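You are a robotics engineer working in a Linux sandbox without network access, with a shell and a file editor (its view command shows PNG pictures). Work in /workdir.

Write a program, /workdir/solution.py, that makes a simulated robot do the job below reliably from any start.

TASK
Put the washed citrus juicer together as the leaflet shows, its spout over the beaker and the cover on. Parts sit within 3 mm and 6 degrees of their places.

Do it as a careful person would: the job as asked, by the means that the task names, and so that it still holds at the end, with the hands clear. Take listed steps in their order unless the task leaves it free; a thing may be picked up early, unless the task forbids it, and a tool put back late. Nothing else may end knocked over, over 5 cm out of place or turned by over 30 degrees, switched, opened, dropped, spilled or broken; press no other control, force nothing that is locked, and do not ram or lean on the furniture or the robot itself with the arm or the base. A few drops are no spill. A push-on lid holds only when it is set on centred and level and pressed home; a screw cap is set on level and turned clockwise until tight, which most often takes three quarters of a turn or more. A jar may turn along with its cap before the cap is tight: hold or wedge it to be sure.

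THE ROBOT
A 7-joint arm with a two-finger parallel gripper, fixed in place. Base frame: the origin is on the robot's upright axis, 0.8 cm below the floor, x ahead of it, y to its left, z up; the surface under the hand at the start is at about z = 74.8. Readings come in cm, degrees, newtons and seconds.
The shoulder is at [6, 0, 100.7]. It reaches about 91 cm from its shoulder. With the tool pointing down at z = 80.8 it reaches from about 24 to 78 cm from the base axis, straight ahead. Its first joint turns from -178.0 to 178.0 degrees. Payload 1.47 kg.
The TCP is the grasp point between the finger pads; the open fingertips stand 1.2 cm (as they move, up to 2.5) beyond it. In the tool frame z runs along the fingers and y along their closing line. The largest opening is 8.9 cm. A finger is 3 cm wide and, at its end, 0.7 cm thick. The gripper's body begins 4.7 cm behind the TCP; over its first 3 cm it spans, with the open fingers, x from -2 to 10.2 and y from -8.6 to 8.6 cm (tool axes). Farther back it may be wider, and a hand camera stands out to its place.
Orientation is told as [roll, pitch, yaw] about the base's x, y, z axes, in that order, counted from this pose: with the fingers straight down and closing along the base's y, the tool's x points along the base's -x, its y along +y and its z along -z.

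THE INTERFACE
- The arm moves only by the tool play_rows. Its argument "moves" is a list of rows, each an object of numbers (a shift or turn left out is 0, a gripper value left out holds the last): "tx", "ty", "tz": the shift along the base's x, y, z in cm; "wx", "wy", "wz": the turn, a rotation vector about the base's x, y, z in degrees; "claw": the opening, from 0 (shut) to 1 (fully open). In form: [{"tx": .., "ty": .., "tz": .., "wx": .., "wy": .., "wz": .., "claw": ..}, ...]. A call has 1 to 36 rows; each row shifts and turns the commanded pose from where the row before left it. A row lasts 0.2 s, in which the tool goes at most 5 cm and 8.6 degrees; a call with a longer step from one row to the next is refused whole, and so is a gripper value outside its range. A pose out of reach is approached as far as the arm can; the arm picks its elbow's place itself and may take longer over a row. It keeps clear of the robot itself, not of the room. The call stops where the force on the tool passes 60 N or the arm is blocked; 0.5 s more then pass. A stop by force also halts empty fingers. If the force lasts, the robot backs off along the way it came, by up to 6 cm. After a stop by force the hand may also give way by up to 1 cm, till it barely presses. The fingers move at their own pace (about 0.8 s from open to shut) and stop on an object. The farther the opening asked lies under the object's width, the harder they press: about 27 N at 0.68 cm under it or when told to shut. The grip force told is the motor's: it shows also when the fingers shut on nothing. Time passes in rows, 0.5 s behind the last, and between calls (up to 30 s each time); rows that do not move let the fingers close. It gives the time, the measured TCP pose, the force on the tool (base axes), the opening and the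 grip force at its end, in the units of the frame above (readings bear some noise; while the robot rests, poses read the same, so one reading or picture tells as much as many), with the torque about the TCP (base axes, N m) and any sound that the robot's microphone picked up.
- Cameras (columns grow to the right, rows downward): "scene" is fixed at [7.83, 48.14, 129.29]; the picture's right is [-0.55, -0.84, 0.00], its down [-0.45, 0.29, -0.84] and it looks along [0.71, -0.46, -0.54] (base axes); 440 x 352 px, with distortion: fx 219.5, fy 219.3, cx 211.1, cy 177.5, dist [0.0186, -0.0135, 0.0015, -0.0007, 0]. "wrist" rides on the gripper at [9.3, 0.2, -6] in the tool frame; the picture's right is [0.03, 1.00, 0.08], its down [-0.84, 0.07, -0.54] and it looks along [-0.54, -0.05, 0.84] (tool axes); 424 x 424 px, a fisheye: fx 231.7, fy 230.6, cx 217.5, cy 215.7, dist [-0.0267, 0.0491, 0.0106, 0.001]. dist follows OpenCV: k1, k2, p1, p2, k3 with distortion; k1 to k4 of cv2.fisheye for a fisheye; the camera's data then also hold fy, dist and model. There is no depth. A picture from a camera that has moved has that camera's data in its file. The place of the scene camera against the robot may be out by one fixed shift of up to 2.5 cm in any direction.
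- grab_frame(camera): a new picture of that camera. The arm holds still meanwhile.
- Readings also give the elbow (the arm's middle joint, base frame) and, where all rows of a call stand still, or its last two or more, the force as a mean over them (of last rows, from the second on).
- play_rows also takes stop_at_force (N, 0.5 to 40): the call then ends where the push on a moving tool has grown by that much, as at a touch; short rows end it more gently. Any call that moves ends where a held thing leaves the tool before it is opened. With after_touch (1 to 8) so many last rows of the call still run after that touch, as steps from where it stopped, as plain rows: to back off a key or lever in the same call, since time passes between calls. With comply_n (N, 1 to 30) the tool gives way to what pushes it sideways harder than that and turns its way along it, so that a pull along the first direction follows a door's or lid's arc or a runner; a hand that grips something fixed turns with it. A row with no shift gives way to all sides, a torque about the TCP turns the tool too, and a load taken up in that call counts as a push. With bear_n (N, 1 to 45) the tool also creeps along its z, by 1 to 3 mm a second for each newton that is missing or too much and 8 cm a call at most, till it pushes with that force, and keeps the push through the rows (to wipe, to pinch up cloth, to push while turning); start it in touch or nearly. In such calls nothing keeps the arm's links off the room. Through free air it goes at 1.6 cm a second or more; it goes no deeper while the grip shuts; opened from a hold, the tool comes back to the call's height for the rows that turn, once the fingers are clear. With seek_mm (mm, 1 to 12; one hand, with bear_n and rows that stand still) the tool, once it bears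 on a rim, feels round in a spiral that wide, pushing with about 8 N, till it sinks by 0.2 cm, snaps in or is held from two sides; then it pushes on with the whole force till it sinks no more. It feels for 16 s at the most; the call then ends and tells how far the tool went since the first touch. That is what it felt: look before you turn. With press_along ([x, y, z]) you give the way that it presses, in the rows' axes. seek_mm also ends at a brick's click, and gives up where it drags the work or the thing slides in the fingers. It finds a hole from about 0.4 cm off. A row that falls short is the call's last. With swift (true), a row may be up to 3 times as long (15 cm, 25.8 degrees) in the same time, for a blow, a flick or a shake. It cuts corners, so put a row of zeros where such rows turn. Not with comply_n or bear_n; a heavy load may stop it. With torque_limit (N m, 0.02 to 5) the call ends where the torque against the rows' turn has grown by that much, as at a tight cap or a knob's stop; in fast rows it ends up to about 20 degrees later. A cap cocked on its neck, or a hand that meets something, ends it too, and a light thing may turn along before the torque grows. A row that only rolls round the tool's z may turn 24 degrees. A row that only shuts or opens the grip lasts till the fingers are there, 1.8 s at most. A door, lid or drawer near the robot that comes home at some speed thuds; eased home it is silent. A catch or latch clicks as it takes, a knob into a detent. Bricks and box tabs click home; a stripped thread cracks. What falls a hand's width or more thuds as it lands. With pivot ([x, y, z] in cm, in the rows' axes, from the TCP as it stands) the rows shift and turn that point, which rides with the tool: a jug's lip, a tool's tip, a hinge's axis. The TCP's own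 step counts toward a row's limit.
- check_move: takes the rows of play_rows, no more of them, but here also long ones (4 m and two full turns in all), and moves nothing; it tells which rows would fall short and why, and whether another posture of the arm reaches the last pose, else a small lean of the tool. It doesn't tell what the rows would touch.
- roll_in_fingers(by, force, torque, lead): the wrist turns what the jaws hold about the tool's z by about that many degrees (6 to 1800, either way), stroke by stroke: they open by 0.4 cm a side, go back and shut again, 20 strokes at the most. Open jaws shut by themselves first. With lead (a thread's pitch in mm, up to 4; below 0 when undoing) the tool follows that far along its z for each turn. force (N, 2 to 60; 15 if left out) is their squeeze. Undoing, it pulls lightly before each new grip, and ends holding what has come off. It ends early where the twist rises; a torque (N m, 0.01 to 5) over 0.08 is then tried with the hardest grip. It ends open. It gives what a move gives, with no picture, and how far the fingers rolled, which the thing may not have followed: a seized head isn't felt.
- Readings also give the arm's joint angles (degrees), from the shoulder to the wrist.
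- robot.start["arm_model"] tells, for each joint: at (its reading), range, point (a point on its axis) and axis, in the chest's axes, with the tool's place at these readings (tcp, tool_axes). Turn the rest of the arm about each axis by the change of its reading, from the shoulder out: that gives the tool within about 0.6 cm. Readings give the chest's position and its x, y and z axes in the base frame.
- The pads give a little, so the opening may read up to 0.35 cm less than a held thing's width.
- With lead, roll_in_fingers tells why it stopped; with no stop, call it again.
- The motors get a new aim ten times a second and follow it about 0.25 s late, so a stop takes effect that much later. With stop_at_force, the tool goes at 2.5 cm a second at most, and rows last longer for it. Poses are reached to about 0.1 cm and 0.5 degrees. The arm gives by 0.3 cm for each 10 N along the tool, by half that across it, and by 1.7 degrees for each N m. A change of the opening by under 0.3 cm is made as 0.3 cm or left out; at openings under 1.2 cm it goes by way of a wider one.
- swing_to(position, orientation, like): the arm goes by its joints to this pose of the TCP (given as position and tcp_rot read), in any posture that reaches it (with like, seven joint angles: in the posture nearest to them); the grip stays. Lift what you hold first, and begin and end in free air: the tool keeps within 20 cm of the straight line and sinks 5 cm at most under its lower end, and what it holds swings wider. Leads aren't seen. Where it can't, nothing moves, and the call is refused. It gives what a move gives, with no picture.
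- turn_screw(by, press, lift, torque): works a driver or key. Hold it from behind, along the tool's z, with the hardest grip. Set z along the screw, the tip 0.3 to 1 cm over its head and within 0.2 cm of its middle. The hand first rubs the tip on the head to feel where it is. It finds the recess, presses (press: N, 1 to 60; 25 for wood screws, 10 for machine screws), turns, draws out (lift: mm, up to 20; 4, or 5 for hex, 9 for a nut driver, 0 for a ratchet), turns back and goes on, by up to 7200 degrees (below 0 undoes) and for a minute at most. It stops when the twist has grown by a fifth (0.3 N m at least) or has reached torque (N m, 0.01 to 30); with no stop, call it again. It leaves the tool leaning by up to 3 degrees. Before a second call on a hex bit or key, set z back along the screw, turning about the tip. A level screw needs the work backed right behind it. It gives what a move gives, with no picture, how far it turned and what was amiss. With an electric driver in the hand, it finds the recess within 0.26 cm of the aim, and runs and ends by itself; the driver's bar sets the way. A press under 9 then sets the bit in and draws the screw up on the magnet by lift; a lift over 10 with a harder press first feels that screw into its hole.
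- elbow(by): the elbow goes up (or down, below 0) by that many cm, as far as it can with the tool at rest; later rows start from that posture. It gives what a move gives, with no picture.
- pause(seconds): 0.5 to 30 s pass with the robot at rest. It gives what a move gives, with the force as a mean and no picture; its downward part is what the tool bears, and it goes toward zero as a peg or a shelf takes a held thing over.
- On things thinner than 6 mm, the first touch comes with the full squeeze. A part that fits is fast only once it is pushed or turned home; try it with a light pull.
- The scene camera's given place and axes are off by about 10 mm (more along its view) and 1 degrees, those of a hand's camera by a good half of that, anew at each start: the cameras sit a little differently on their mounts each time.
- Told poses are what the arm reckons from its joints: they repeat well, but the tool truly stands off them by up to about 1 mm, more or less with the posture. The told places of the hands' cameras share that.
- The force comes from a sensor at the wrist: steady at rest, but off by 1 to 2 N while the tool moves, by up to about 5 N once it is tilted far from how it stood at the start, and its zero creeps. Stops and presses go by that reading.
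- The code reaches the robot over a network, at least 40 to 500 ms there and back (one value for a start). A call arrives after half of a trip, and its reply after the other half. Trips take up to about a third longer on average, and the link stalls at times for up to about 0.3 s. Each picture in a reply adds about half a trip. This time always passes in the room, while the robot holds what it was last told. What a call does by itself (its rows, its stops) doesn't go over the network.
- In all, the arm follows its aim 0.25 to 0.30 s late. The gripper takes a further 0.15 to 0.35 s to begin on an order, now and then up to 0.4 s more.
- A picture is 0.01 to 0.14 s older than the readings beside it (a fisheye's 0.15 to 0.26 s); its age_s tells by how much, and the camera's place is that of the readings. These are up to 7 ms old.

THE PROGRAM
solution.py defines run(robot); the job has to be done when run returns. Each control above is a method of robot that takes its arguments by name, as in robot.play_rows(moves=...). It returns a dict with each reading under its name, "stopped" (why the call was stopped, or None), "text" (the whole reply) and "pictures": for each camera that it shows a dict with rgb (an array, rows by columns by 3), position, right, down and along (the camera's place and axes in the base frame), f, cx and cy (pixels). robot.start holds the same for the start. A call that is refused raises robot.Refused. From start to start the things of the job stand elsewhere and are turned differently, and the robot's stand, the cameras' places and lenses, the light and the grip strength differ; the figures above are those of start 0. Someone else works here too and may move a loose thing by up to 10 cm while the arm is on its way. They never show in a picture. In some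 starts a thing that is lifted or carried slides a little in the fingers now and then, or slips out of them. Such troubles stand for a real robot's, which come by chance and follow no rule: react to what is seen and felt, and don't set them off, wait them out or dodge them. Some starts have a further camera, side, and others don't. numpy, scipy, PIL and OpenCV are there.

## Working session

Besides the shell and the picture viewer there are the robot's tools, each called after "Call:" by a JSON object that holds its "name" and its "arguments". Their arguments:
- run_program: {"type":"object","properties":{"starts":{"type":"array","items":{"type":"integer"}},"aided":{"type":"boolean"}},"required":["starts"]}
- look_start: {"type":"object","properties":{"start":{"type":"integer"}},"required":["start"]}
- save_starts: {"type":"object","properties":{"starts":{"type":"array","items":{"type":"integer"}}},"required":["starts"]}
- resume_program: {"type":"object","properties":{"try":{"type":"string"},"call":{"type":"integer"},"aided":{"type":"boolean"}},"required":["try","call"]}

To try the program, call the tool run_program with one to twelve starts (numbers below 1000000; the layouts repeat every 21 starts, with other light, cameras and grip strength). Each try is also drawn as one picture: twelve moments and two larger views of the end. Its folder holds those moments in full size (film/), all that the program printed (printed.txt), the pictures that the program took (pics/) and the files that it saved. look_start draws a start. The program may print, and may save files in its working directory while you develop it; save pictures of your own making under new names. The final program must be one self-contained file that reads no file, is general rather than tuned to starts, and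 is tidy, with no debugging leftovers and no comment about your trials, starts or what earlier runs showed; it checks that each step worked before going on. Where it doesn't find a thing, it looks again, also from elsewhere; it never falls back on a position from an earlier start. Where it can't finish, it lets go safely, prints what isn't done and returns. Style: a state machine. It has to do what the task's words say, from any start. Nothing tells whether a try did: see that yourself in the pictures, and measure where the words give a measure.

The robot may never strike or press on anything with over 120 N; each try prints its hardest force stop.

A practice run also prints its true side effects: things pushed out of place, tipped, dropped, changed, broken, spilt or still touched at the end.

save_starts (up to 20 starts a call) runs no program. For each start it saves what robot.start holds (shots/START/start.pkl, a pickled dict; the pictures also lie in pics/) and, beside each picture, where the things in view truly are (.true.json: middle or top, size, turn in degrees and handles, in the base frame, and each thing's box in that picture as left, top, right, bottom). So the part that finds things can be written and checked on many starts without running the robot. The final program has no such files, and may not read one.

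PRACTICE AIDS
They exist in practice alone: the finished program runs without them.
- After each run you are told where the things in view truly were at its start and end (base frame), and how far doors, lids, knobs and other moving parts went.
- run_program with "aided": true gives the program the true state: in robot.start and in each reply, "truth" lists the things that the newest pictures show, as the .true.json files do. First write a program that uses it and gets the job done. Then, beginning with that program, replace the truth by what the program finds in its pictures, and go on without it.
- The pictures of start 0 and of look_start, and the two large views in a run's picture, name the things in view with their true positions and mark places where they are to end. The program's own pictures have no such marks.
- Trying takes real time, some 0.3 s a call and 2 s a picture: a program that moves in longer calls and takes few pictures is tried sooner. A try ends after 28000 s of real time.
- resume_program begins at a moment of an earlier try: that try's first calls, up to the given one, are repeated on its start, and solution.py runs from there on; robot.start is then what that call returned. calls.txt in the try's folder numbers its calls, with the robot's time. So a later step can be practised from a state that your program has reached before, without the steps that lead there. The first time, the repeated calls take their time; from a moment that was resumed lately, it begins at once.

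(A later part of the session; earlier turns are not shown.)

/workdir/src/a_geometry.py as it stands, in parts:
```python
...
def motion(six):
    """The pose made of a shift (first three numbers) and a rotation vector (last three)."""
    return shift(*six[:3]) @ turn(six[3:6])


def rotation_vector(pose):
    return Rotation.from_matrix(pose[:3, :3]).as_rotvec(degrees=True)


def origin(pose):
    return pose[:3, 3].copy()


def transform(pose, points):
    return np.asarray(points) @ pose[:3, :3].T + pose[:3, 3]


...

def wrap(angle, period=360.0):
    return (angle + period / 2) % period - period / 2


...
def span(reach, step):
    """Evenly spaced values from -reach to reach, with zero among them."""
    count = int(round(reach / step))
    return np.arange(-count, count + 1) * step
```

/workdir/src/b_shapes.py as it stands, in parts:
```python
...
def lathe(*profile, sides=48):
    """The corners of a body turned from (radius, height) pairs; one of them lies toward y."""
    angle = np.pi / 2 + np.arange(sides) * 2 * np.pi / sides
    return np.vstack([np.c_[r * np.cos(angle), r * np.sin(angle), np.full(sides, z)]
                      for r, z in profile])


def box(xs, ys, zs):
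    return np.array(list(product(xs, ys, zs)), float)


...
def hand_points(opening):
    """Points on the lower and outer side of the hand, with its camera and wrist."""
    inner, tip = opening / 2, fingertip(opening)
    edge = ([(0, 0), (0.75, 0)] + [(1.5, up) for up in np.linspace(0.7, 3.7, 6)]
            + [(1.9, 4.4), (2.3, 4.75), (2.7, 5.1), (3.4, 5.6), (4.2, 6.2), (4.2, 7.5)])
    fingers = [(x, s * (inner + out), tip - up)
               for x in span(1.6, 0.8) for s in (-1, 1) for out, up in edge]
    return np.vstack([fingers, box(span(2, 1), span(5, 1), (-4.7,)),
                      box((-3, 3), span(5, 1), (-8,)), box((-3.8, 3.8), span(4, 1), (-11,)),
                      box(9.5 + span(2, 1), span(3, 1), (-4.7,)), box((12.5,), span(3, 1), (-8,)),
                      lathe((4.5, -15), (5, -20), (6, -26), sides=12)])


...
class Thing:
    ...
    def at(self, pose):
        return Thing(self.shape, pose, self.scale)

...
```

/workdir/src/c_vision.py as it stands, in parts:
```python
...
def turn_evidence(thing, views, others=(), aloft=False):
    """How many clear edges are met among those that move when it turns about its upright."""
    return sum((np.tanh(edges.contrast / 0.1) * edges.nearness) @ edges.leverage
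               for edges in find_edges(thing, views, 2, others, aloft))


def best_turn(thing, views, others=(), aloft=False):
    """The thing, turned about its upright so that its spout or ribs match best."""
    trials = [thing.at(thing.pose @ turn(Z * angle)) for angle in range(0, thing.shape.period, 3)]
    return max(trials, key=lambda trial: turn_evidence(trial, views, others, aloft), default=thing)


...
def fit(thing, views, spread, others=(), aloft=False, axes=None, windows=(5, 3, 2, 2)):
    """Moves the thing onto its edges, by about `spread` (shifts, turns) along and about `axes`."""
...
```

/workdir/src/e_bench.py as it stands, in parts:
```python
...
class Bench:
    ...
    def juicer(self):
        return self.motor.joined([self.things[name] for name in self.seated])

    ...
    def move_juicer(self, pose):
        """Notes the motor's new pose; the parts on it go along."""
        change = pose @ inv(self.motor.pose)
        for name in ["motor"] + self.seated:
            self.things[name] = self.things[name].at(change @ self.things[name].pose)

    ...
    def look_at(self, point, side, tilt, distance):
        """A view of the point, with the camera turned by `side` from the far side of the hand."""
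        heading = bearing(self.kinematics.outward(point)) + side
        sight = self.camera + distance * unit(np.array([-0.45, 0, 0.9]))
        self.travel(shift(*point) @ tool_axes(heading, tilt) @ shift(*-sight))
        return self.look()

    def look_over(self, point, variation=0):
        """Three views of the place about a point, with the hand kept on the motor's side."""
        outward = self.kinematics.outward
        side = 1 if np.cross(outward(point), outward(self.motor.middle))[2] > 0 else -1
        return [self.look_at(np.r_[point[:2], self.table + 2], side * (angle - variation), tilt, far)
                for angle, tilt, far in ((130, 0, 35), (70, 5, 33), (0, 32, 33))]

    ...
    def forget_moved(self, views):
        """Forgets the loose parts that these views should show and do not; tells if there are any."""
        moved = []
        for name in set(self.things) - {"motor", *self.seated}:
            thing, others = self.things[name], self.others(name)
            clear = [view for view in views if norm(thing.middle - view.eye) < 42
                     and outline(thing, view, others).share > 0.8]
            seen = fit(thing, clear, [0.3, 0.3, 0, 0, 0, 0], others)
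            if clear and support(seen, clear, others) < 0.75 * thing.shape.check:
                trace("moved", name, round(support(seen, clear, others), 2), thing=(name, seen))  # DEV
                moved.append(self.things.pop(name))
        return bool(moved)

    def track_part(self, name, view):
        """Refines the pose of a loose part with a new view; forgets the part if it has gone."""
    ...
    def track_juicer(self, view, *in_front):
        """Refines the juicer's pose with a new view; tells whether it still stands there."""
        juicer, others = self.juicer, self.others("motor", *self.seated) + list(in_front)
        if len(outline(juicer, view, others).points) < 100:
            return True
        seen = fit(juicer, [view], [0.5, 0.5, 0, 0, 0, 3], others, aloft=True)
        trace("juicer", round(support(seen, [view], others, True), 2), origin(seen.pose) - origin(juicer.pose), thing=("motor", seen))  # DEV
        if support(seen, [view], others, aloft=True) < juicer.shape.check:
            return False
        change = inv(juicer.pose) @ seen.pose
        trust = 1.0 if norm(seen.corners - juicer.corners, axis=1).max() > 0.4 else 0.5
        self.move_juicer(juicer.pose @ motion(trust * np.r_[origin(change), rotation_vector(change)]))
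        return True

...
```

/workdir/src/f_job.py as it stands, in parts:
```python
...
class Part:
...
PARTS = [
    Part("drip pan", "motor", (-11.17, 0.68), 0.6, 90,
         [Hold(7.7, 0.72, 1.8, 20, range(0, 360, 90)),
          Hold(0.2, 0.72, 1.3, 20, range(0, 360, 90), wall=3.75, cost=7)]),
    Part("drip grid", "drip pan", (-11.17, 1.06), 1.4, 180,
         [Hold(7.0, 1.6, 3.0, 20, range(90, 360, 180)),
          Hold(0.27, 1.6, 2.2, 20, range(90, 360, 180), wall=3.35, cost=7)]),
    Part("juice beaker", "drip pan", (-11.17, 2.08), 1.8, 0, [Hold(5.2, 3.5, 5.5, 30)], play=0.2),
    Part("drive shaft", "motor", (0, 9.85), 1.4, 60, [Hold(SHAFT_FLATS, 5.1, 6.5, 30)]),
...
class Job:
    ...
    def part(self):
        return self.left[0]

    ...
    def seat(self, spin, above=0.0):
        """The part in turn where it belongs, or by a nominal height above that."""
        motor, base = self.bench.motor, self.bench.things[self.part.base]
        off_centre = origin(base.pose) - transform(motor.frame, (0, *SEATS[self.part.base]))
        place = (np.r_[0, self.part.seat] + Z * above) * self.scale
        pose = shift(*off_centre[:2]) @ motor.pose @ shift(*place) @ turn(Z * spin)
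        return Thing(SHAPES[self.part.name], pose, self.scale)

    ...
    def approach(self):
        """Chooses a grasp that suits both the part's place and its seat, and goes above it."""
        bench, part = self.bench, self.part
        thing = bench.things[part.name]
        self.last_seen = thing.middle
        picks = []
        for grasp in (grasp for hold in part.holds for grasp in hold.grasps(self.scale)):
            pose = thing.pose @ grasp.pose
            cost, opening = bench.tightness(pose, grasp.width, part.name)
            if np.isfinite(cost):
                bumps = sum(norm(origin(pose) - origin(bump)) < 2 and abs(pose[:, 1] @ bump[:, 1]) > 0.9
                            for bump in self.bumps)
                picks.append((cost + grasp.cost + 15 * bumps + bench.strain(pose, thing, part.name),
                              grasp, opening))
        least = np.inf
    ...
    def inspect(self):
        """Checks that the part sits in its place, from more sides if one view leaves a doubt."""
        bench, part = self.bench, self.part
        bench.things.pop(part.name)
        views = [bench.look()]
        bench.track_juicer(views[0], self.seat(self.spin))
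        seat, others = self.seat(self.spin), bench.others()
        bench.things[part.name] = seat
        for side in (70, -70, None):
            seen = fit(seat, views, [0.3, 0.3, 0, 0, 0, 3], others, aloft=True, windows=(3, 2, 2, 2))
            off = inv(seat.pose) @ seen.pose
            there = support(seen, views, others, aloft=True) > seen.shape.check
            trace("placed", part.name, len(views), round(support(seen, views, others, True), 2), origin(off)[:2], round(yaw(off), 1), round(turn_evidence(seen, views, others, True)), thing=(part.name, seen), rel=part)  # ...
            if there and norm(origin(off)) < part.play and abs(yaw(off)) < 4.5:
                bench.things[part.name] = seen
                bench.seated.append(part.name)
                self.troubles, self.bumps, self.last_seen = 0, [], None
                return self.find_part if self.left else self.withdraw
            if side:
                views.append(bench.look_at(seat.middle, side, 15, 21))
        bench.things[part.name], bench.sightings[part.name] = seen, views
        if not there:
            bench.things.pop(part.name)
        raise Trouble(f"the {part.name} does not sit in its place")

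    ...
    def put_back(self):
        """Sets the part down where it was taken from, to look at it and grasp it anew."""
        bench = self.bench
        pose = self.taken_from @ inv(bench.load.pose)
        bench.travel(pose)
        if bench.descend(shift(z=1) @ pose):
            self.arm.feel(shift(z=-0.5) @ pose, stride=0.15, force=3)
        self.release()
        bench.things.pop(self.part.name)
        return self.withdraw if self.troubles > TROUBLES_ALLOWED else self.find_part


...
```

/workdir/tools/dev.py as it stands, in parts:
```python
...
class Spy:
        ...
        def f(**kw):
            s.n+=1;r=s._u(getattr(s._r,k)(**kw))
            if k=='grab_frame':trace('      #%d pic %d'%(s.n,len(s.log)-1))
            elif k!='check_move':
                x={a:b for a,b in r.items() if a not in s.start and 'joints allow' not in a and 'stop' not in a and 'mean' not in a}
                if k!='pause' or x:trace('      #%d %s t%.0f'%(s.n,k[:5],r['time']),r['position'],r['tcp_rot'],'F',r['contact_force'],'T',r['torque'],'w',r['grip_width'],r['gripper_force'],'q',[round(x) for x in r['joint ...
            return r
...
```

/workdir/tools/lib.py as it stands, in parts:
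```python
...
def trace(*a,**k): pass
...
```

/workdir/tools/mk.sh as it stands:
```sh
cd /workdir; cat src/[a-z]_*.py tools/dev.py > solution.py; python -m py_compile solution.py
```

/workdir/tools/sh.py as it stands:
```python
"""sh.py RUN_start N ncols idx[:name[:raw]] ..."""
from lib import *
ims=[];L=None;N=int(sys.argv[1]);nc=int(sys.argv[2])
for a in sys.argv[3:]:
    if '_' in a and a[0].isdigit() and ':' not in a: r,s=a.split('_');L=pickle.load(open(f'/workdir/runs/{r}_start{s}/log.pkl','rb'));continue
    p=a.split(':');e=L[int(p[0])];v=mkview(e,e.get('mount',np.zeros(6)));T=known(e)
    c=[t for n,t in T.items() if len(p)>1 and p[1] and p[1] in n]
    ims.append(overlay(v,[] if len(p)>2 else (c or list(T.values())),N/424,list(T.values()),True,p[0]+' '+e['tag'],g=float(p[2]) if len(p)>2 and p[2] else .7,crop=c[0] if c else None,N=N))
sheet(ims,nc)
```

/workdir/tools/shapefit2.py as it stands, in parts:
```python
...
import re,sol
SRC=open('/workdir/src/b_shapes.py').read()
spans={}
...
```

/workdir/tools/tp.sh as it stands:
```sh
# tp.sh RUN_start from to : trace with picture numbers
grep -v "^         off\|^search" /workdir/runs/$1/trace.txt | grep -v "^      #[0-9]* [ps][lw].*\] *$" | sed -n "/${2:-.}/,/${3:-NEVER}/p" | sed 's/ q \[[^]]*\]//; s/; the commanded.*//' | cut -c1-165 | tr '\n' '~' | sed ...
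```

```bash
cd /workdir && sh tools/tp.sh 024_start2 "STATE approach drip pan" "STATE approach drip grid" | tail -n +49 | grep -E "^(gap|plan|TROUBLE)" | sed 's/| err.*yaw \(.*\)| TRUE/| \1/'; for r in runs/02[34]*; do echo $r; grep -E "^gap drip" $r/trace.txt | sed 's/| err\(.*\)tool.*yaw \(.*\)| TRUE/|\1 \2/' | head -6; done
```

```text
gap drip pan 0.62 [0. 0. 0.] False | -0.2 tilt 0/0  rel [  0.04 -11.19   1.34] yaw 0.0
gap drip pan 0.6 [0. 0. 0.] True | 0.4 tilt 0/0  rel [  0.23 -11.15   1.34] yaw 1.0
gap drip pan 0.68 [0.   0.25 0.  ] False | -0.1 tilt 0/0  rel [  0.23 -11.15   1.44] yaw 0.0
gap drip pan 0.65 [0.   0.25 0.  ] True | -0.1 tilt 0/0  rel [  0.25 -11.24   1.44] yaw 3.0
gap drip pan 0.64 [-0.22 -0.13  0.  ] False | 0.1 tilt 0/0  rel [ -0.21 -10.96   1.34] yaw 0.0
gap drip pan 0.73 [-0.22 -0.13  0.  ] True | 0.2 tilt 0/0  rel [ -0.1  -11.42   1.44] yaw -1.0
gap drip pan 0.73 [ 0.22 -0.13  0.  ] False | -0.3 tilt 0/0  rel [ -0.21 -11.36   1.44] yaw 0.0
gap drip pan 0.67 [ 0.22 -0.13  0.  ] True | 0.2 tilt 0/0  rel [  0.2  -11.45   1.44] yaw 2.0
TROUBLE fit_in the drip pan does not go home
gap drip pan 0.63 [0. 0. 0.] False | -0.3 tilt 0/0  rel [  0.04 -11.19   1.44] yaw 0.0
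gap drip pan 0.61 [0. 0. 0.] True | -0.2 tilt 0/0  rel [  0.62 -11.15   1.34] yaw 2.0
gap drip pan 0.62 [0.   0.25 0.  ] False | 0.0 tilt 0/0  rel [  0.13 -11.17   1.44] yaw 0.0
gap drip pan 0.6 [0.   0.25 0.  ] True | -0.3 tilt 0/0  rel [  0.41 -11.1    1.34] yaw 2.0
gap drip pan 0.62 [-0.22 -0.13  0.  ] False | -0.2 tilt 0/0  rel [ -0.19 -11.05   1.34] yaw 0.0
gap drip pan 0.66 [-0.22 -0.13  0.  ] True | -0.3 tilt 0/0  rel [  0.37 -11.31   1.44] yaw 3.0
gap drip pan 0.68 [ 0.22 -0.13  0.  ] False | 0.2 tilt 0/0  rel [ -0.12 -11.33   1.44] yaw 0.0
gap drip pan 0.56 [ 0.22 -0.13  0.  ] True | -0.4 tilt 0/0  rel [ -0.38 -10.71   1.34] yaw 0.0
TROUBLE fit_in the drip pan does not go home
plan drip pan 13.1 tilt 0 width 8.0 8.9
gap drip pan -0.02 [0. 0. 0.] False | -0.3 tilt 0/0  rel [  0.04 -11.19   0.77] yaw 0.0
runs/023_start0
gap drip pan 0.65 [0. 0. 0.] False | [-0.   -0.35  0.61]  -0.4 tilt 0/4  rel [ -0.02 -11.07   0.8 ] yaw 0.0
gap drip pan -0.02 [0. 0. 0.] True | [-0.07  0.45 -0.18]  -3.1 tilt 4/0  rel [ -0.12 -11.05   0.8 ] yaw 1.0
gap drip grid 1.39 [0. 0. 0.] False | [-0.14 -0.03  0.04]  0.1 tilt 0/0  rel [  0.04 -10.78   2.5 ] yaw 0.0
gap drip grid 0.06 [0. 0. 0.] True | [-0.17 -0.05  0.11]  -0.4 tilt 0/0  rel [ -0.12 -11.05   1.1 ] yaw 0.0
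runs/023_start3
gap drip pan 0.71 [0. 0. 0.] False | [ 0.07 -0.19  0.18]  -0.4 tilt 0/0  rel [  0.03 -11.07   1.23] yaw 1.0
gap drip pan 0.09 [0. 0. 0.] True | [ 0.15 -0.15  0.15]  0.1 tilt 0/0  rel [ -0.02 -11.15   0.66] yaw 0.0
gap drip grid 1.42 [0. 0. 0.] False | [ 0.04 -0.06  0.09]  -0.5 tilt 0/0  rel [  0.11 -11.12   2.37] yaw 1.0
gap drip grid -0.02 [0. 0. 0.] True | [ 0.12 -0.01  0.04]  0.3 tilt 0/0  rel [ -0.15 -11.18   1.04] yaw 0.0
runs/023_start7
gap drip pan -0.02 [0. 0. 0.] False | [ 0.1  -0.11 -0.01]  0.5 tilt 0/0  rel [ -0.02 -11.21   0.71] yaw -1.0
gap drip grid 0.03 [0. 0. 0.] False | [ 0.07 -0.07  0.01]  -0.4 tilt 0/0  rel [ -0.02 -11.21   1.11] yaw 0.0
runs/024_start0
gap drip pan 0.61 [0. 0. 0.] False | [-0.02 -0.14  0.18]  -0.3 tilt 0/1  rel [ -0.14 -11.14   1.2 ] yaw 0.0
gap drip pan 0.1 [0. 0. 0.] True | [-0.11 -0.09  0.05]  -0.3 tilt 1/0  rel [  0.07 -11.09   0.8 ] yaw 0.0
gap drip grid 1.41 [0. 0. 0.] False | [-0.19  0.02  0.16]  -0.2 tilt 0/0  rel [  0.14 -10.8    2.4 ] yaw 0.0
gap drip grid 0.09 [0. 0. 0.] True | [-0.09 -0.    0.13]  0.4 tilt 0/0  rel [ -0.02 -11.07   1.1 ] yaw -1.0
runs/024_start1
gap drip pan -0.04 [0. 0. 0.] False | [-0.02 -0.01 -0.02]  0.4 tilt 0/0  rel [  0.08 -11.02   0.8 ] yaw 0.0
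gap drip grid 1.38 [0. 0. 0.] False | [-0.15 -0.04  0.07]  0.5 tilt 0/0  rel [  0.22 -10.85   2.5 ] yaw 0.0
gap drip grid 0.06 [0. 0. 0.] True | [-0.05 -0.02  0.14]  0.5 tilt 1/1  rel [ -0.12 -10.97   1.1 ] yaw 0.0
runs/024_start2
gap drip pan 0.63 [0. 0. 0.] False | [ 0.05 -0.09  0.  ]  -0.5 tilt 0/0  rel [  0.02 -11.1    1.34] yaw 0.0
gap drip pan 0.71 [0. 0. 0.] True | [ 0.03  0.01 -0.01]  -0.3 tilt 0/0  rel [  0.02 -11.49   1.44] yaw -1.0
gap drip pan 0.67 [0.   0.25 0.  ] False | [0.01 0.   0.04]  -0.3 tilt 0/0  rel [  0.16 -11.26   1.34] yaw 0.0
gap drip pan 0.58 [0.   0.25 0.  ] True | [-0.01 -0.04 -0.05]  0.3 tilt 0/0  rel [  0.04 -10.8    1.34] yaw -1.0
gap drip pan 0.63 [-0.22 -0.13  0.  ] False | [ 0.01 -0.03  0.  ]  -0.2 tilt 0/0  rel [ -0.19 -11.05   1.34] yaw 0.0
gap drip pan 0.69 [-0.22 -0.13  0.  ] True | [ 0.09  0.02 -0.04]  -0.4 tilt 0/0  rel [ -0.63 -11.26   1.44] yaw -2.0
runs/024_start4
gap drip pan 0.57 [0. 0. 0.] False | [ 0.1   0.07 -0.07]  0.0 tilt 0/0  rel [ -0.06 -11.05   1.31] yaw 0.0
gap drip pan 0.05 [0. 0. 0.] True | [ 0.07 -0.01  0.01]  -0.2 tilt 0/0  rel [ -0.1  -11.27   0.7 ] yaw 0.0
gap drip grid -0.03 [0. 0. 0.] False | [ 0.1  -0.03 -0.09]  -0.2 tilt 0/0  rel [ -0.04 -11.19   1.1 ] yaw 0.0
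runs/024_start5
gap drip pan 0.05 [0. 0. 0.] False | [ 0.1  -0.03  0.03]  0.5 tilt 0/0  rel [  0.1  -11.06   0.7 ] yaw 0.0
gap drip grid 0.03 [0. 0. 0.] False | [ 0.02  0.03 -0.01]  0.3 tilt 0/0  rel [ -0.01 -10.97   1.1 ] yaw 0.0
runs/024_start6
gap drip pan 0.5 [0. 0. 0.] False | [-0.09  0.08 -0.07]  -0.1 tilt 0/0  rel [  0.07 -11.12   1.27] yaw 0.0
gap drip pan 0.15 [0. 0. 0.] True | [-0.05  0.05 -0.06]  -0.5 tilt 1/1  rel [ -0.07 -11.12   0.88] yaw 0.0
gap drip grid 1.21 [0. 0. 0.] False | [-0.17  0.25 -0.17]  -0.1 tilt 0/0  rel [  0.   -11.32   2.43] yaw 0.0
gap drip grid -0.13 [0. 0. 0.] True | [-0.19  0.19 -0.12]  -0.6 tilt 0/0  rel [  0.14 -11.32   1.07] yaw 0.0
```

```bash
cd /workdir && sed -n 44,54p runs/024_start2/calls.txt | cut -c1-200; cat > solution.py <<'E'
import numpy as np
np.set_printoptions(suppress=True,precision=2,linewidth=200)
def run(robot):
    def rd():
        r=robot.pause(seconds=0.6)
        k=[k for k in r if 'mean' in k]
        return np.array(r['position']),np.array(r[k[0]] if k else r['contact_force']),np.array(r['torque']),r
    p0,F0,T0,r=rd();print(r['text'][:700])
    for i in range(3):
        p,F,T,r=rd();print(p,F,T)
    a=np.radians(166);u=np.array([np.cos(a),np.sin(a),0]);v=np.array([-np.sin(a),np.cos(a),0])
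    cur=p0.copy()
    for du,dv in [(0,0),(-.1,0),(-.2,0),(-.3,0),(.1,0),(-.1,.1),(-.1,-.1),(-.1,.2),(-.1,-.2),(-.1,0),(-.15,.05),(-.15,-.05),(-.05,.05),(-.05,-.05)]:
        t=p0+du*u+dv*v;d=t-cur
        robot.play_rows(moves=[{'tz':float(d[2])},{'tx':float(d[0]),'ty':float(d[1])},{'tz':0.}])
        p1,F0,T0,r=rd()
        r=robot.play_rows(moves=[{'tz':-.1}]*14,stop_at_force=3)
        p2,F2,T2,r=rd()
        robot.play_rows(moves=[{'tz':-.1}]*2)
        p,F,T,r=rd();F=F-F0;T=T-T0;cur=p2-[0,0,.2]
        c=np.array([-100*T[1]-2.3*F[0],100*T[0]-2.3*F[1],0])/max(F[2],.5)
        print((du,dv),p1,'touch',p2[2],'pressed',p,r['tcp_rot'],'F',F,'T',T,'contact u,v',np.array([c@u,c@v]))
E
```

```text
44 80.6 s grab_frame
45 88.7 s play_rows
46 89.8 s pause
47 90.0 s grab_frame
48 91.8 s play_rows
49 93.5 s play_rows
50 94.7 s pause
51 94.8 s grab_frame
52 112.4 s play_rows
53 113.6 s play_rows
54 114.7 s pause
```

Call:
{"name": "resume_program", "arguments": {"try": "024_start2", "call": 48, "aided": true}}

```text
start 2: the program ran to its end; ended at 213 s after 88 calls; force stops 0; side effects: juicer motor is still touched; juicer pan is still touched; picture: runs/025_start2/film.png
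truly, at the start (base frame, cm): juicer motor middle [63.1, -7.8, 80.4], turned 76.0 degrees; drip pan middle [57.9, 28.0, 75.8], turned 118.0 degrees; drip grid middle [56.4, 14.6, 76.3], turned 32.0 degrees; juice beaker middle [63.2, -31.6, 78.0], turned 125.0 degrees; drive shaft middle [50.6, -30.7, 78.4], turned -61.0 degrees; juice bowl middle [65.4, -44.7, 77.5], turned 60.0 degrees; pulp strainer middle [50.2, -46.3, 75.8], turned -172.0 degrees; small reamer middle [55.4, -32.7, 76.7], turned 127.0 degrees; large reamer middle [65.3, 14.9, 77.5], turned -58.0 degrees; dust cover middle [71.8, 24.5, 79.1], turned -137.0 degrees
truly, at the end (base frame, cm): juicer motor middle [63.1, -7.8, 80.4], turned 76.0 degrees; drip pan middle [70.0, -9.4, 76.8], turned 76.0 degrees; drip grid middle [56.4, 14.6, 76.3], turned 32.0 degrees; juice beaker middle [63.2, -31.6, 78.0], turned 125.0 degrees; drive shaft middle [50.6, -30.7, 78.4], turned -61.0 degrees; juice bowl middle [65.4, -44.7, 77.5], turned 60.0 degrees; pulp strainer middle [50.2, -46.3, 75.8], turned -172.0 degrees; small reamer middle [55.4, -32.7, 76.7], turned 127.0 degrees; large reamer middle [65.3, 14.9, 77.5], turned -58.0 degrees; dust cover middle [71.8, 24.5, 79.1], turned -137.0 degrees; teal t-shirt middle [92.7, 5.7, 78.9], its own corners (two of the hem, then the upper outer ends) [[83.2, 5.8, 75.0], [94.0, 7.5, 74.7], [83.3, -6.2, 75.7], [86.5, 12.4, 74.6]], the middle of its top edge [103.4, 1.3, 74.9], 12% lying open; parts tray middle [65.8, 21.5, 75.2], turned -94.0 degrees; citrus juicer leaflet middle [88.2, -37.1, 87.8], turned -96.0 degrees; parts tray middle [59.1, -40.5, 75.2], turned -95.0 degrees

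elbow: [28.59, -3.2, 119.82]
chest position: [0.0, -0.01, 100.69]
chest axes: [[1.0, 0.0, 0.0], [0.0, 1.0, 0.0], [0.0, 0.0, 1.0]]
[69.91 -9.54 78.75] [0.18 0.22 0.09] [-0.04  0.03 -0.02]
[69.91 -9.54 78.75] [0.19 0.24 0.1 ] [-0.04  0.04 -0.02]
[69.91 -9.54 78.75] [0.2  0.25 0.12] [-0.06  0.05 -0.03]
(0, 0) [69.91 -9.54 78.75] touch 78.35 pressed [69.95 -9.53 78.33] [0.0, 9.8, 165.6] F [-1.7   0.37  3.34] T [-0.05  0.04 -0.02] contact u,v [-0.4   1.71]
(-0.1, 0) [70.01 -9.61 78.74] touch 78.37 pressed [70.06 -9.61 78.35] [0.0, 9.7, 165.6] F [-1.19 -0.21  3.63] T [0.03 0.24 0.01] contact u,v [5.92 0.49]
(-0.2, 0) [70.06 -9.5  78.74] touch 78.36 pressed [70.06 -9.49 78.36] [0.0, 9.8, 165.6] F [-1.68  0.63  3.35] T [0.09 0.08 0.01] contact u,v [ 1.74 -1.89]
(-0.3, 0) [70.17 -9.65 78.79] touch 78.38 pressed [70.2  -9.62 78.37] [0.0, 9.8, 165.6] F [-1.18  0.22  3.98] T [0.12 0.2  0.02] contact u,v [ 4.91 -1.75]
(0.1, 0) [69.82 -9.58 78.79] touch 78.35 pressed [69.89 -9.59 78.34] [0.0, 9.8, 165.6] F [-1.31  0.15  3.47] T [0.12 0.1  0.05] contact u,v [ 2.77 -2.77]
(-0.1, 0.1) [69.94 -9.69 78.71] touch 78.36 pressed [69.98 -9.67 78.35] [0.1, 9.8, 165.6] F [-1.16 -0.08  3.11] T [0.07 0.17 0.01] contact u,v [ 5.03 -1.13]
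(-0.1, -0.1) [70.02 -9.47 78.75] touch 78.37 pressed [69.98 -9.43 78.33] [-0.1, 9.7, 165.6] F [-1.22  0.03  3.69] T [0.12 0.11 0.03] contact u,v [ 2.94 -2.6 ]
(-0.1, 0.2) [69.91 -9.71 78.68] touch 78.36 pressed [69.93 -9.73 78.35] [0.1, 9.8, 165.5] F [-1.76  0.07  3.59] T [0.02 0.07 0.  ] contact u,v [ 0.92 -0.3 ]
(-0.1, -0.2) [70.03 -9.43 78.77] touch 78.38 pressed [70.07 -9.38 78.37] [-0.1, 9.8, 165.6] F [-2.15  0.07  3.55] T [0.12 0.07 0.05] contact u,v [ 1.37 -3.1 ]
(-0.1, 0) [70.07 -9.56 78.72] touch 78.35 pressed [70.02 -9.53 78.34] [0.0, 9.8, 165.6] F [-1.83  0.24  3.67] T [0.12 0.06 0.03] contact u,v [ 1.23 -2.91]
(-0.15, 0.05) [70.04 -9.64 78.73] touch 78.38 pressed [70.04 -9.61 78.36] [0.0, 9.7, 165.6] F [-1.18 -0.28  3.42] T [0.09 0.14 0.02] contact u,v [ 3.88 -1.94]
(-0.15, -0.05) [70.08 -9.49 78.71] touch 78.38 pressed [70.03 -9.46 78.32] [0.0, 9.6, 165.5] F [-0.57  0.01  3.53] T [0.16 0.13 0.  ] contact u,v [ 4.31 -3.59]
(-0.05, 0.05) [69.89 -9.68 78.73] touch 78.38 pressed [69.92 -9.68 78.36] [0.1, 9.8, 165.6] F [-1.93  0.45  3.49] T [0.06 0.01 0.04] contact u,v [-0.61 -1.62]
(-0.05, -0.05) [69.94 -9.44 78.75] touch 78.35 pressed [69.98 -9.43 78.34] [-0.1, 9.8, 165.6] F [-1.89  0.44  3.23] T [0.08 0.03 0.03] contact u,v [ 0.12 -2.2 ]
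```

```bash
cd /workdir && sh tools/mk.sh; ls runs/025_start2/film; python - <<'E'
import cv2,glob
im=cv2.imread('/workdir/runs/025_start2/film.png');print(im.shape)
cv2.imwrite('/workdir/v/a.png',im[600:])
E
```

```text
00_0s.png
01_12s.png
02_33s.png
03_57s.png
04_79s.png
05_94s.png
06_111s.png
07_124s.png
08_147s.png
09_163s.png
10_193s.png
11_213s.png
(1000, 1280, 3)
```

View /workdir/v/a.png

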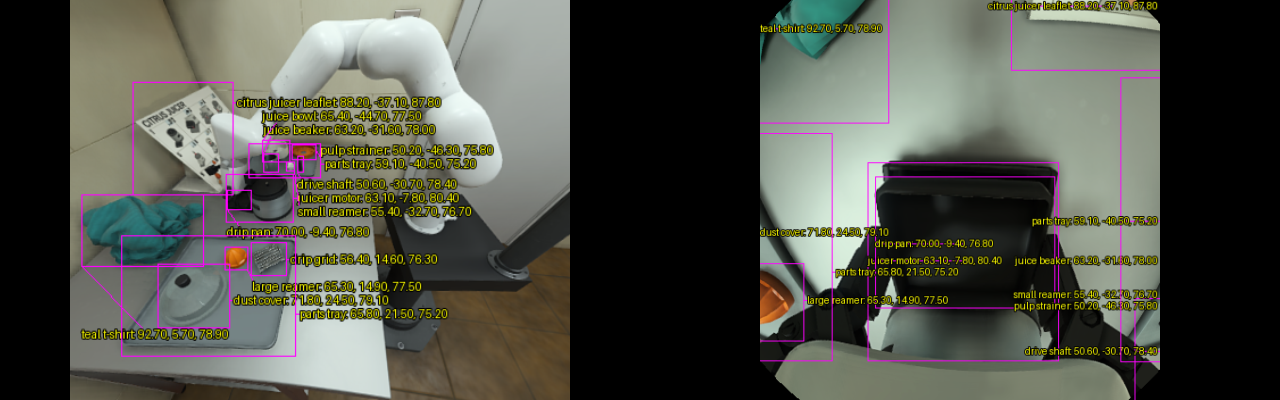

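```bash
cd /workdir && cat > solution.py <<'E'
import numpy as np
np.set_printoptions(suppress=True,precision=2,linewidth=200)
def run(robot):
    r=robot.play_rows(moves=[{'tz':.5},{'tz':0.}])
    p=np.array(r['position']);c=np.array([58.75,-6.7,p[2]])
    r=robot.play_rows(moves=[{'wz':-2.}]*31+[{'tz':0.}],pivot=(c-p).tolist())
    for d in [0,.4,.4,-1.2,-.4,-.4,-.4,-.4]:
        p=np.array(r['position']);u=(p-c)*[1,1,0];u/=np.linalg.norm(u)
        robot.play_rows(moves=[{'tz':float(82-p[2])/2}]*2+[{'tx':float(d*u[0]),'ty':float(d*u[1])},{'tz':0.}])
        r=robot.play_rows(moves=[{'tz':-.15}]*34,stop_at_force=3)
        p=np.array(r['position']);print('radius',np.linalg.norm((p-c)[:2]),p,r['tcp_rot'],r['contact_force'],r['torque'],bool(r['stopped']))
    robot.play_rows(moves=[{'tz':2.}]*3)
E
```

```text
(no output)
```

Call:
{"name": "resume_program", "arguments": {"try": "024_start2", "call": 48, "aided": true}}

```text
start 2: the program ran to its end; ended at 157 s after 19 calls; force stops 0; side effects: juicer pan is still touched; picture: runs/026_start2/film.png
truly, at the start (base frame, cm): juicer motor middle [63.1, -7.8, 80.4], turned 76.0 degrees; drip pan middle [57.9, 28.0, 75.8], turned 118.0 degrees; drip grid middle [56.4, 14.6, 76.3], turned 32.0 degrees; juice beaker middle [63.2, -31.6, 78.0], turned 125.0 degrees; drive shaft middle [50.6, -30.7, 78.4], turned -61.0 degrees; juice bowl middle [65.4, -44.7, 77.5], turned 60.0 degrees; pulp strainer middle [50.2, -46.3, 75.8], turned -172.0 degrees; small reamer middle [55.4, -32.7, 76.7], turned 127.0 degrees; large reamer middle [65.3, 14.9, 77.5], turned -58.0 degrees; dust cover middle [71.8, 24.5, 79.1], turned -137.0 degrees
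truly, at the end (base frame, cm): juicer motor middle [63.1, -7.8, 80.4], turned 76.0 degrees; drip pan middle [61.3, -17.2, 84.5], turned 13.0 degrees; drip grid middle [56.4, 14.6, 76.3], turned 32.0 degrees; juice beaker middle [63.2, -31.6, 78.0], turned 125.0 degrees; drive shaft middle [50.6, -30.7, 78.4], turned -61.0 degrees; juice bowl middle [65.4, -44.7, 77.5], turned 60.0 degrees; pulp strainer middle [50.2, -46.3, 75.8], turned -172.0 degrees; small reamer middle [55.4, -32.7, 76.7], turned 127.0 degrees; large reamer middle [65.3, 14.9, 77.5], turned -58.0 degrees; dust cover middle [71.8, 24.5, 79.1], turned -137.0 degrees; parts tray middle [59.1, -40.5, 75.2], turned -95.0 degrees; citrus juicer leaflet middle [88.2, -37.1, 87.8], turned -96.0 degrees; teal t-shirt middle [92.7, 5.7, 78.9], its own corners (two of the hem, then the upper outer ends) [[83.2, 5.8, 75.0], [94.0, 7.5, 74.7], [83.3, -6.2, 75.7], [86.5, 12.4, 74.6]], the middle of its top edge [103.4, 1.3, 74.9], 12% lying open; parts tray middle [65.8, 21.5, 75.2], turned -94.0 degrees
radius 11.593209219193794 [ 61.55 -17.95  78.37] [0.1, 10.0, 103.7] [0.4, -0.3, 0.6] [0.08, 0.05, -0.04] True
radius 11.964317782473016 [ 61.68 -18.3   78.42] [0.1, 10.0, 103.7] [-0.4, 0.0, 0.7] [0.04, -0.02, 0.02] True
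radius 12.391198489250344 [ 61.72 -18.73  78.43] [0.1, 10.0, 103.7] [0.6, 0.2, 0.5] [-0.01, 0.07, -0.04] True
radius 11.219719247824342 [ 61.45 -17.59  78.28] [0.1, 9.9, 103.7] [0.2, 0.1, 0.3] [0.01, 0.03, -0.02] True
radius 10.877950174550351 [ 61.32 -17.27  78.73] [0.1, 10.0, 103.7] [0.4, -1.3, 0.6] [-0.06, 0.02, -0.02] True
radius 10.827340393651621 [ 61.27 -17.23  78.96] [0.0, 10.4, 103.3] [0.4, -0.8, 0.1] [-0.05, 0.03, -0.02] True
radius 10.771745448162058 [ 61.24 -17.18  79.61] [-0.1, 10.7, 102.9] [0.1, -0.1, -0.1] [-0.05, 0.03, -0.02] True
radius 10.723105893350116 [ 61.24 -17.13  80.1 ] [-0.5, 11.0, 102.6] [0.3, -0.1, -0.1] [-0.05, 0.05, -0.03] True
```

```bash
cd /workdir && sed -i 's/for d in \[0,.4,.4,-1.2,-.4,-.4,-.4,-.4\]/for d in [.8,.3,.3,.3,.3,.3,.4,.4]/; s/\*34,stop/*35,stop/; s/82-p/81-p/' solution.py; python - <<'E'
import cv2,numpy as np
a=cv2.imread('/workdir/runs/026_start2/film.png');b=cv2.imread('/workdir/runs/024_start1/film.png');c=cv2.imread('/workdir/runs/025_start2/film/11_213s.png');print(c.shape)
h,w=c.shape[:2]
cv2.imwrite('/workdir/v/a.png',np.hstack([cv2.resize(x,(420,420),interpolation=cv2.INTER_CUBIC) for x in (a[660:840,180:360],b[610:770,390:550],c[int(.22*h):int(.6*h),int(.22*w):int(.22*w+.38*h)])]))
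E
```

```text
(400, 640, 3)
```

Call:
{"name": "resume_program", "arguments": {"try": "024_start2", "call": 48, "aided": true}}

```text
start 2: the program ran to its end; ended at 161 s after 19 calls; force stops 0; side effects: juicer pan is still touched; picture: runs/027_start2/film.png
truly, at the start (base frame, cm): juicer motor middle [63.1, -7.8, 80.4], turned 76.0 degrees; drip pan middle [57.9, 28.0, 75.8], turned 118.0 degrees; drip grid middle [56.4, 14.6, 76.3], turned 32.0 degrees; juice beaker middle [63.2, -31.6, 78.0], turned 125.0 degrees; drive shaft middle [50.6, -30.7, 78.4], turned -61.0 degrees; juice bowl middle [65.4, -44.7, 77.5], turned 60.0 degrees; pulp strainer middle [50.2, -46.3, 75.8], turned -172.0 degrees; small reamer middle [55.4, -32.7, 76.7], turned 127.0 degrees; large reamer middle [65.3, 14.9, 77.5], turned -58.0 degrees; dust cover middle [71.8, 24.5, 79.1], turned -137.0 degrees
truly, at the end (base frame, cm): juicer motor middle [63.1, -7.8, 80.4], turned 76.0 degrees; drip pan middle [62.3, -21.0, 81.4], turned 14.0 degrees; drip grid middle [56.4, 14.6, 76.3], turned 32.0 degrees; juice beaker middle [63.2, -31.6, 78.0], turned 125.0 degrees; drive shaft middle [50.6, -30.7, 78.4], turned -61.0 degrees; juice bowl middle [65.4, -44.7, 77.5], turned 60.0 degrees; pulp strainer middle [50.2, -46.3, 75.8], turned -172.0 degrees; small reamer middle [55.4, -32.7, 76.7], turned 127.0 degrees; large reamer middle [65.3, 14.9, 77.5], turned -58.0 degrees; dust cover middle [71.8, 24.5, 79.1], turned -137.0 degrees; parts tray middle [59.1, -40.5, 75.2], turned -95.0 degrees; citrus juicer leaflet middle [88.2, -37.1, 87.8], turned -96.0 degrees; teal t-shirt middle [92.7, 5.7, 78.9], its own corners (two of the hem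, then the upper outer ends) [[83.2, 5.8, 75.0], [94.0, 7.5, 74.7], [83.3, -6.2, 75.7], [86.5, 12.4, 74.6]], the middle of its top edge [103.4, 1.3, 74.9], 12% lying open; parts tray middle [65.8, 21.5, 75.2], turned -94.0 degrees
radius 12.359615689818193 [ 61.75 -18.69  78.42] [0.1, 10.0, 103.7] [-0.6, 0.6, 0.9] [-0.04, -0.06, 0.03] True
radius 12.725977369145365 [ 61.78 -19.06  77.72] [0.1, 9.8, 103.7] [0.6, -1.0, 1.2] [0.15, 0.04, -0.01] True
radius 13.01221349348373 [ 61.84 -19.34  77.75] [0.1, 10.0, 103.7] [-0.1, 0.2, 0.6] [0.0, 0.0, 0.0] True
radius 13.259449460667664 [ 61.94 -19.57  77.74] [0.1, 10.0, 103.7] [-0.3, 0.3, 1.3] [0.04, 0.0, 0.02] True
radius 13.555371628989004 [ 62.   -19.86  76.96] [0.1, 10.0, 103.7] [0.3, 0.1, 0.5] [0.01, 0.04, -0.01] True
radius 13.93376474611223 [ 62.08 -20.23  76.96] [0.2, 10.1, 103.7] [0.2, 0.3, 0.7] [-0.08, 0.05, -0.02] True
radius 14.30978686074674 [ 62.15 -20.6   76.94] [0.2, 10.1, 103.7] [0.4, 0.2, 0.5] [-0.08, 0.07, -0.01] True
radius 14.697731117420812 [ 62.27 -20.97  76.95] [0.1, 10.0, 103.7] [0.5, -0.1, 0.6] [0.03, 0.09, -0.02] True
```

View /workdir/v/a.png

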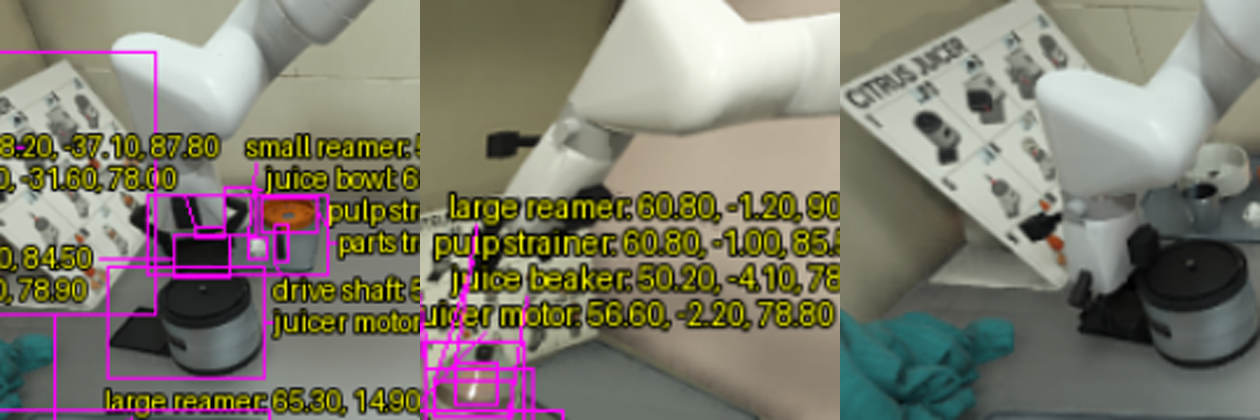

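```bash
cd /workdir && export OMP_NUM_THREADS=1; python tools/sh.py 300 4 024_6 5:bowl:1 6:bowl:1 7:bowl:1 45:bowl:1 46:bowl:1 51:bowl:1 56:bowl:1 62:bowl:1 46:bowl 51:bowl 45:bowl 58:bowl
```

```text
(no output)
```

View /workdir/v/a.png

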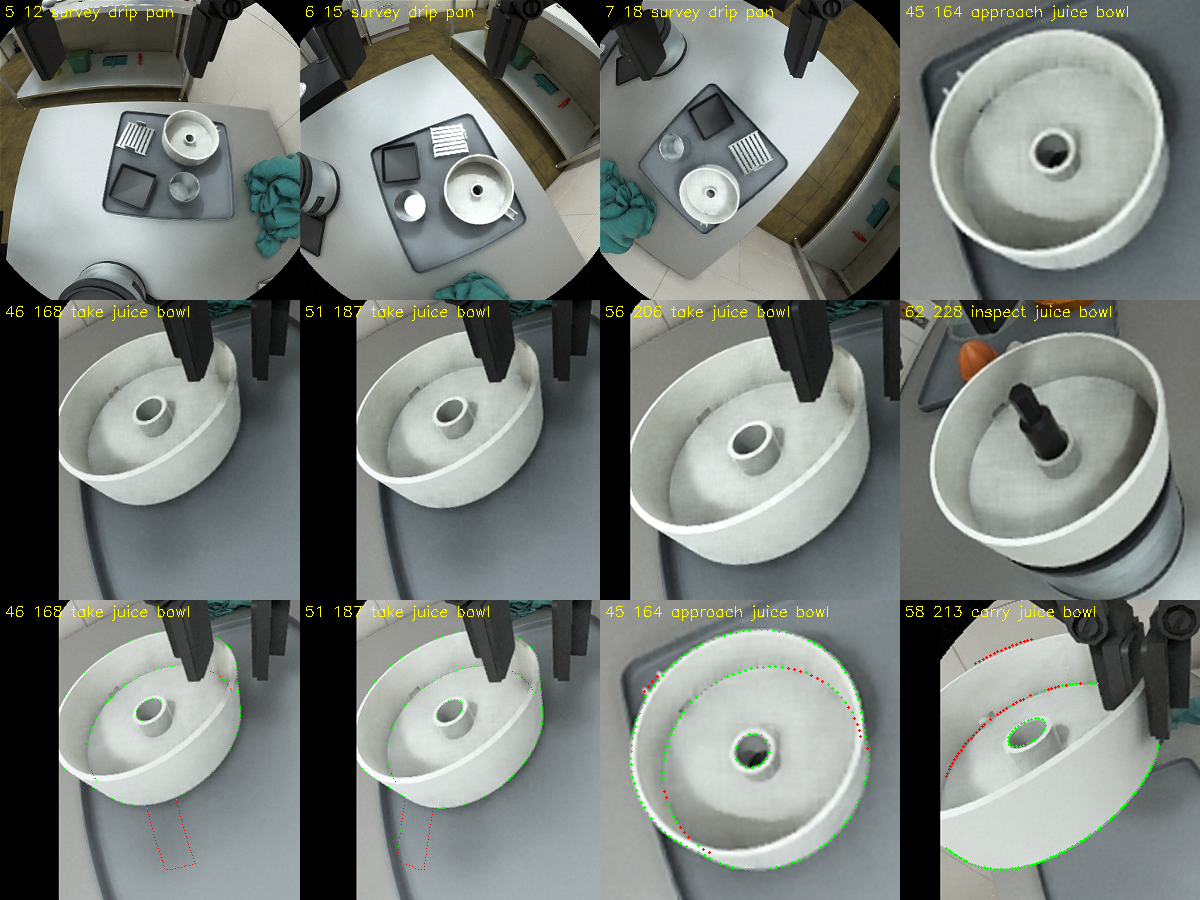

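```bash
cd /workdir && python - <<'E'
def sub(p,a,b):
    s=open(p).read();assert s.count(a)==1,(p,a,s.count(a));open(p,'w').write(s.replace(a,b))
sub('src/b_shapes.py','''                      box((-3, 3), span(5, 1), (-8,)), box((-3.8, 3.8), span(4, 1), (-11,)),
''','''                      lathe((3.5, -8), (4.6, -8), (5.6, -8), (5.6, -10), sides=24),
''')
sub('src/a_geometry.py','''def wrap(angle''','''def halfway(start, end):
    change = inv(start) @ end
    return start @ motion(np.r_[origin(change), rotation_vector(change)] / 2)


def wrap(angle''')
sub('src/c_vision.py','''    """How many clear edges are met among those that move when it turns about its upright."""
    return sum((np.tanh(edges.contrast / 0.1) * edges.nearness) @ edges.leverage''','''    """Edges met less edges missed, among those that move when it turns about its upright."""
    return sum((np.tanh(edges.contrast / 0.1) * edges.nearness - 0.2) @ edges.leverage''')
sub('src/e_bench.py','''        change = inv(juicer.pose) @ seen.pose
        trust = 1.0 if norm(seen.corners - juicer.corners, axis=1).max() > 0.4 else 0.5
        self.move_juicer(juicer.pose @ motion(trust * np.r_[origin(change), rotation_vector(change)]))
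''','''        pushed = norm(seen.corners - juicer.corners, axis=1).max() > 0.4
        self.move_juicer(seen.pose if pushed else halfway(juicer.pose, seen.pose))
''')
sub('src/e_bench.py','< 0.75 * thing.shape.check','< 0.6 * thing.shape.check')
sub('src/e_bench.py','''    def look_over(self''','''    def look_down_on(self, thing):
        """A view from straight above, a little toward the side of the spout."""
        return self.look_at(transform(thing.frame, (0, -4, 1)), 0, 27, 25)

    def look_over(self''')
sub('src/f_job.py','Part("drip grid", "drip pan", (-11.17','Part("drip grid", "motor", (-11.15')
sub('src/f_job.py','Part("drip pan", "motor", (-11.17','Part("drip pan", "motor", (-11.15')
sub('src/f_job.py','Part("juice beaker", "drip pan", (-11.17','Part("juice beaker", "drip grid", (-11.15')
sub('src/f_job.py','play=0.2)','play=0.18)')
sub('src/f_job.py','''        thing = bench.things[part.name]
        self.last_seen = thing.middle
        picks = []
''','''        self.last_seen = bench.things[part.name].middle
        if part.name == "juice bowl":
            bench.track_part(part.name, bench.look_down_on(bench.things[part.name]))
        thing, picks = bench.things[part.name], []
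''')
sub('src/f_job.py','''        for side in (70, -70, None):
            seen = fit(seat, views,''','''        if part.name == "juice bowl":
            views.append(bench.look_down_on(seat))
        for side in (70, -70, None):
            seen = best_turn(seat, views, others, aloft=True) if part.name == "juice bowl" else seat
            seen = fit(seen, views,''')
sub('src/f_job.py','''                bench.things[part.name] = seen
                bench.seated''','''                bench.things[part.name] = seat.at(halfway(seat.pose, seen.pose))
                bench.seated''')
sub('src/f_job.py','''        bench.things.pop(self.part.name)
        return self.withdraw if''','''        bench.things.pop(self.part.name)
        self.bumps.append(pose)
        return self.withdraw if''')
E
sh tools/mk.sh
cat > tools/ev.py <<'E'
"""ev.py RUN : last true pose of each part against the motor, and troubles"""
from lib import *
import re
for r in sys.argv[1:]:
  for d in sorted(glob.glob(f'/workdir/runs/{r}_*'),key=lambda f:int(f.split('start')[1])):
    tr=open(d+'/trace.txt').read().split('\n');P={}
    for l in tr:
        m=re.match(r'placed (\w+ \w+) (\d) ([\d.]+).*TRUE rel \[(.*)\] yaw (.*)',l)
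        if m:P[m[1]]=(np.array(m[4].split(),float),float(m[5]),m[2],m[3])
    o=[]
    for p in PARTS:
        if p.name not in P:o.append(p.name+' MISSING');continue
        e=P[p.name][0]-np.r_[0,p.seat];y=P[p.name][1] if p.period else 0
        if norm(e)>.24 or abs(y)>2.5 or P[p.name][2]>'12'[p.name=='juice bowl']:o.append('%s %s yaw %d views %s'%(p.name,e,y,P[p.name][2]))
    if 'juice beaker' in P:o.insert(0,'beaker %.2f/%.2f'%(norm(P['juice beaker'][0][:2]-[0,-11.15]),norm((P['juice beaker'][0]-P['drip grid'][0])[:2])))
    print(d.split('/')[-1],'; '.join(o),'| seeks',[l.split()[2] for l in tr if l.startswith('gap') and 'True' in l],tr[-2])
    for l in tr:
        if l.startswith(('TROUBLE','moved')):print('     ',l[:130])
        if 'left the tool' in l or 'thud' in l:print('      SLIP',l[:50],l[-60:])
E
```

```text
(no output)
```

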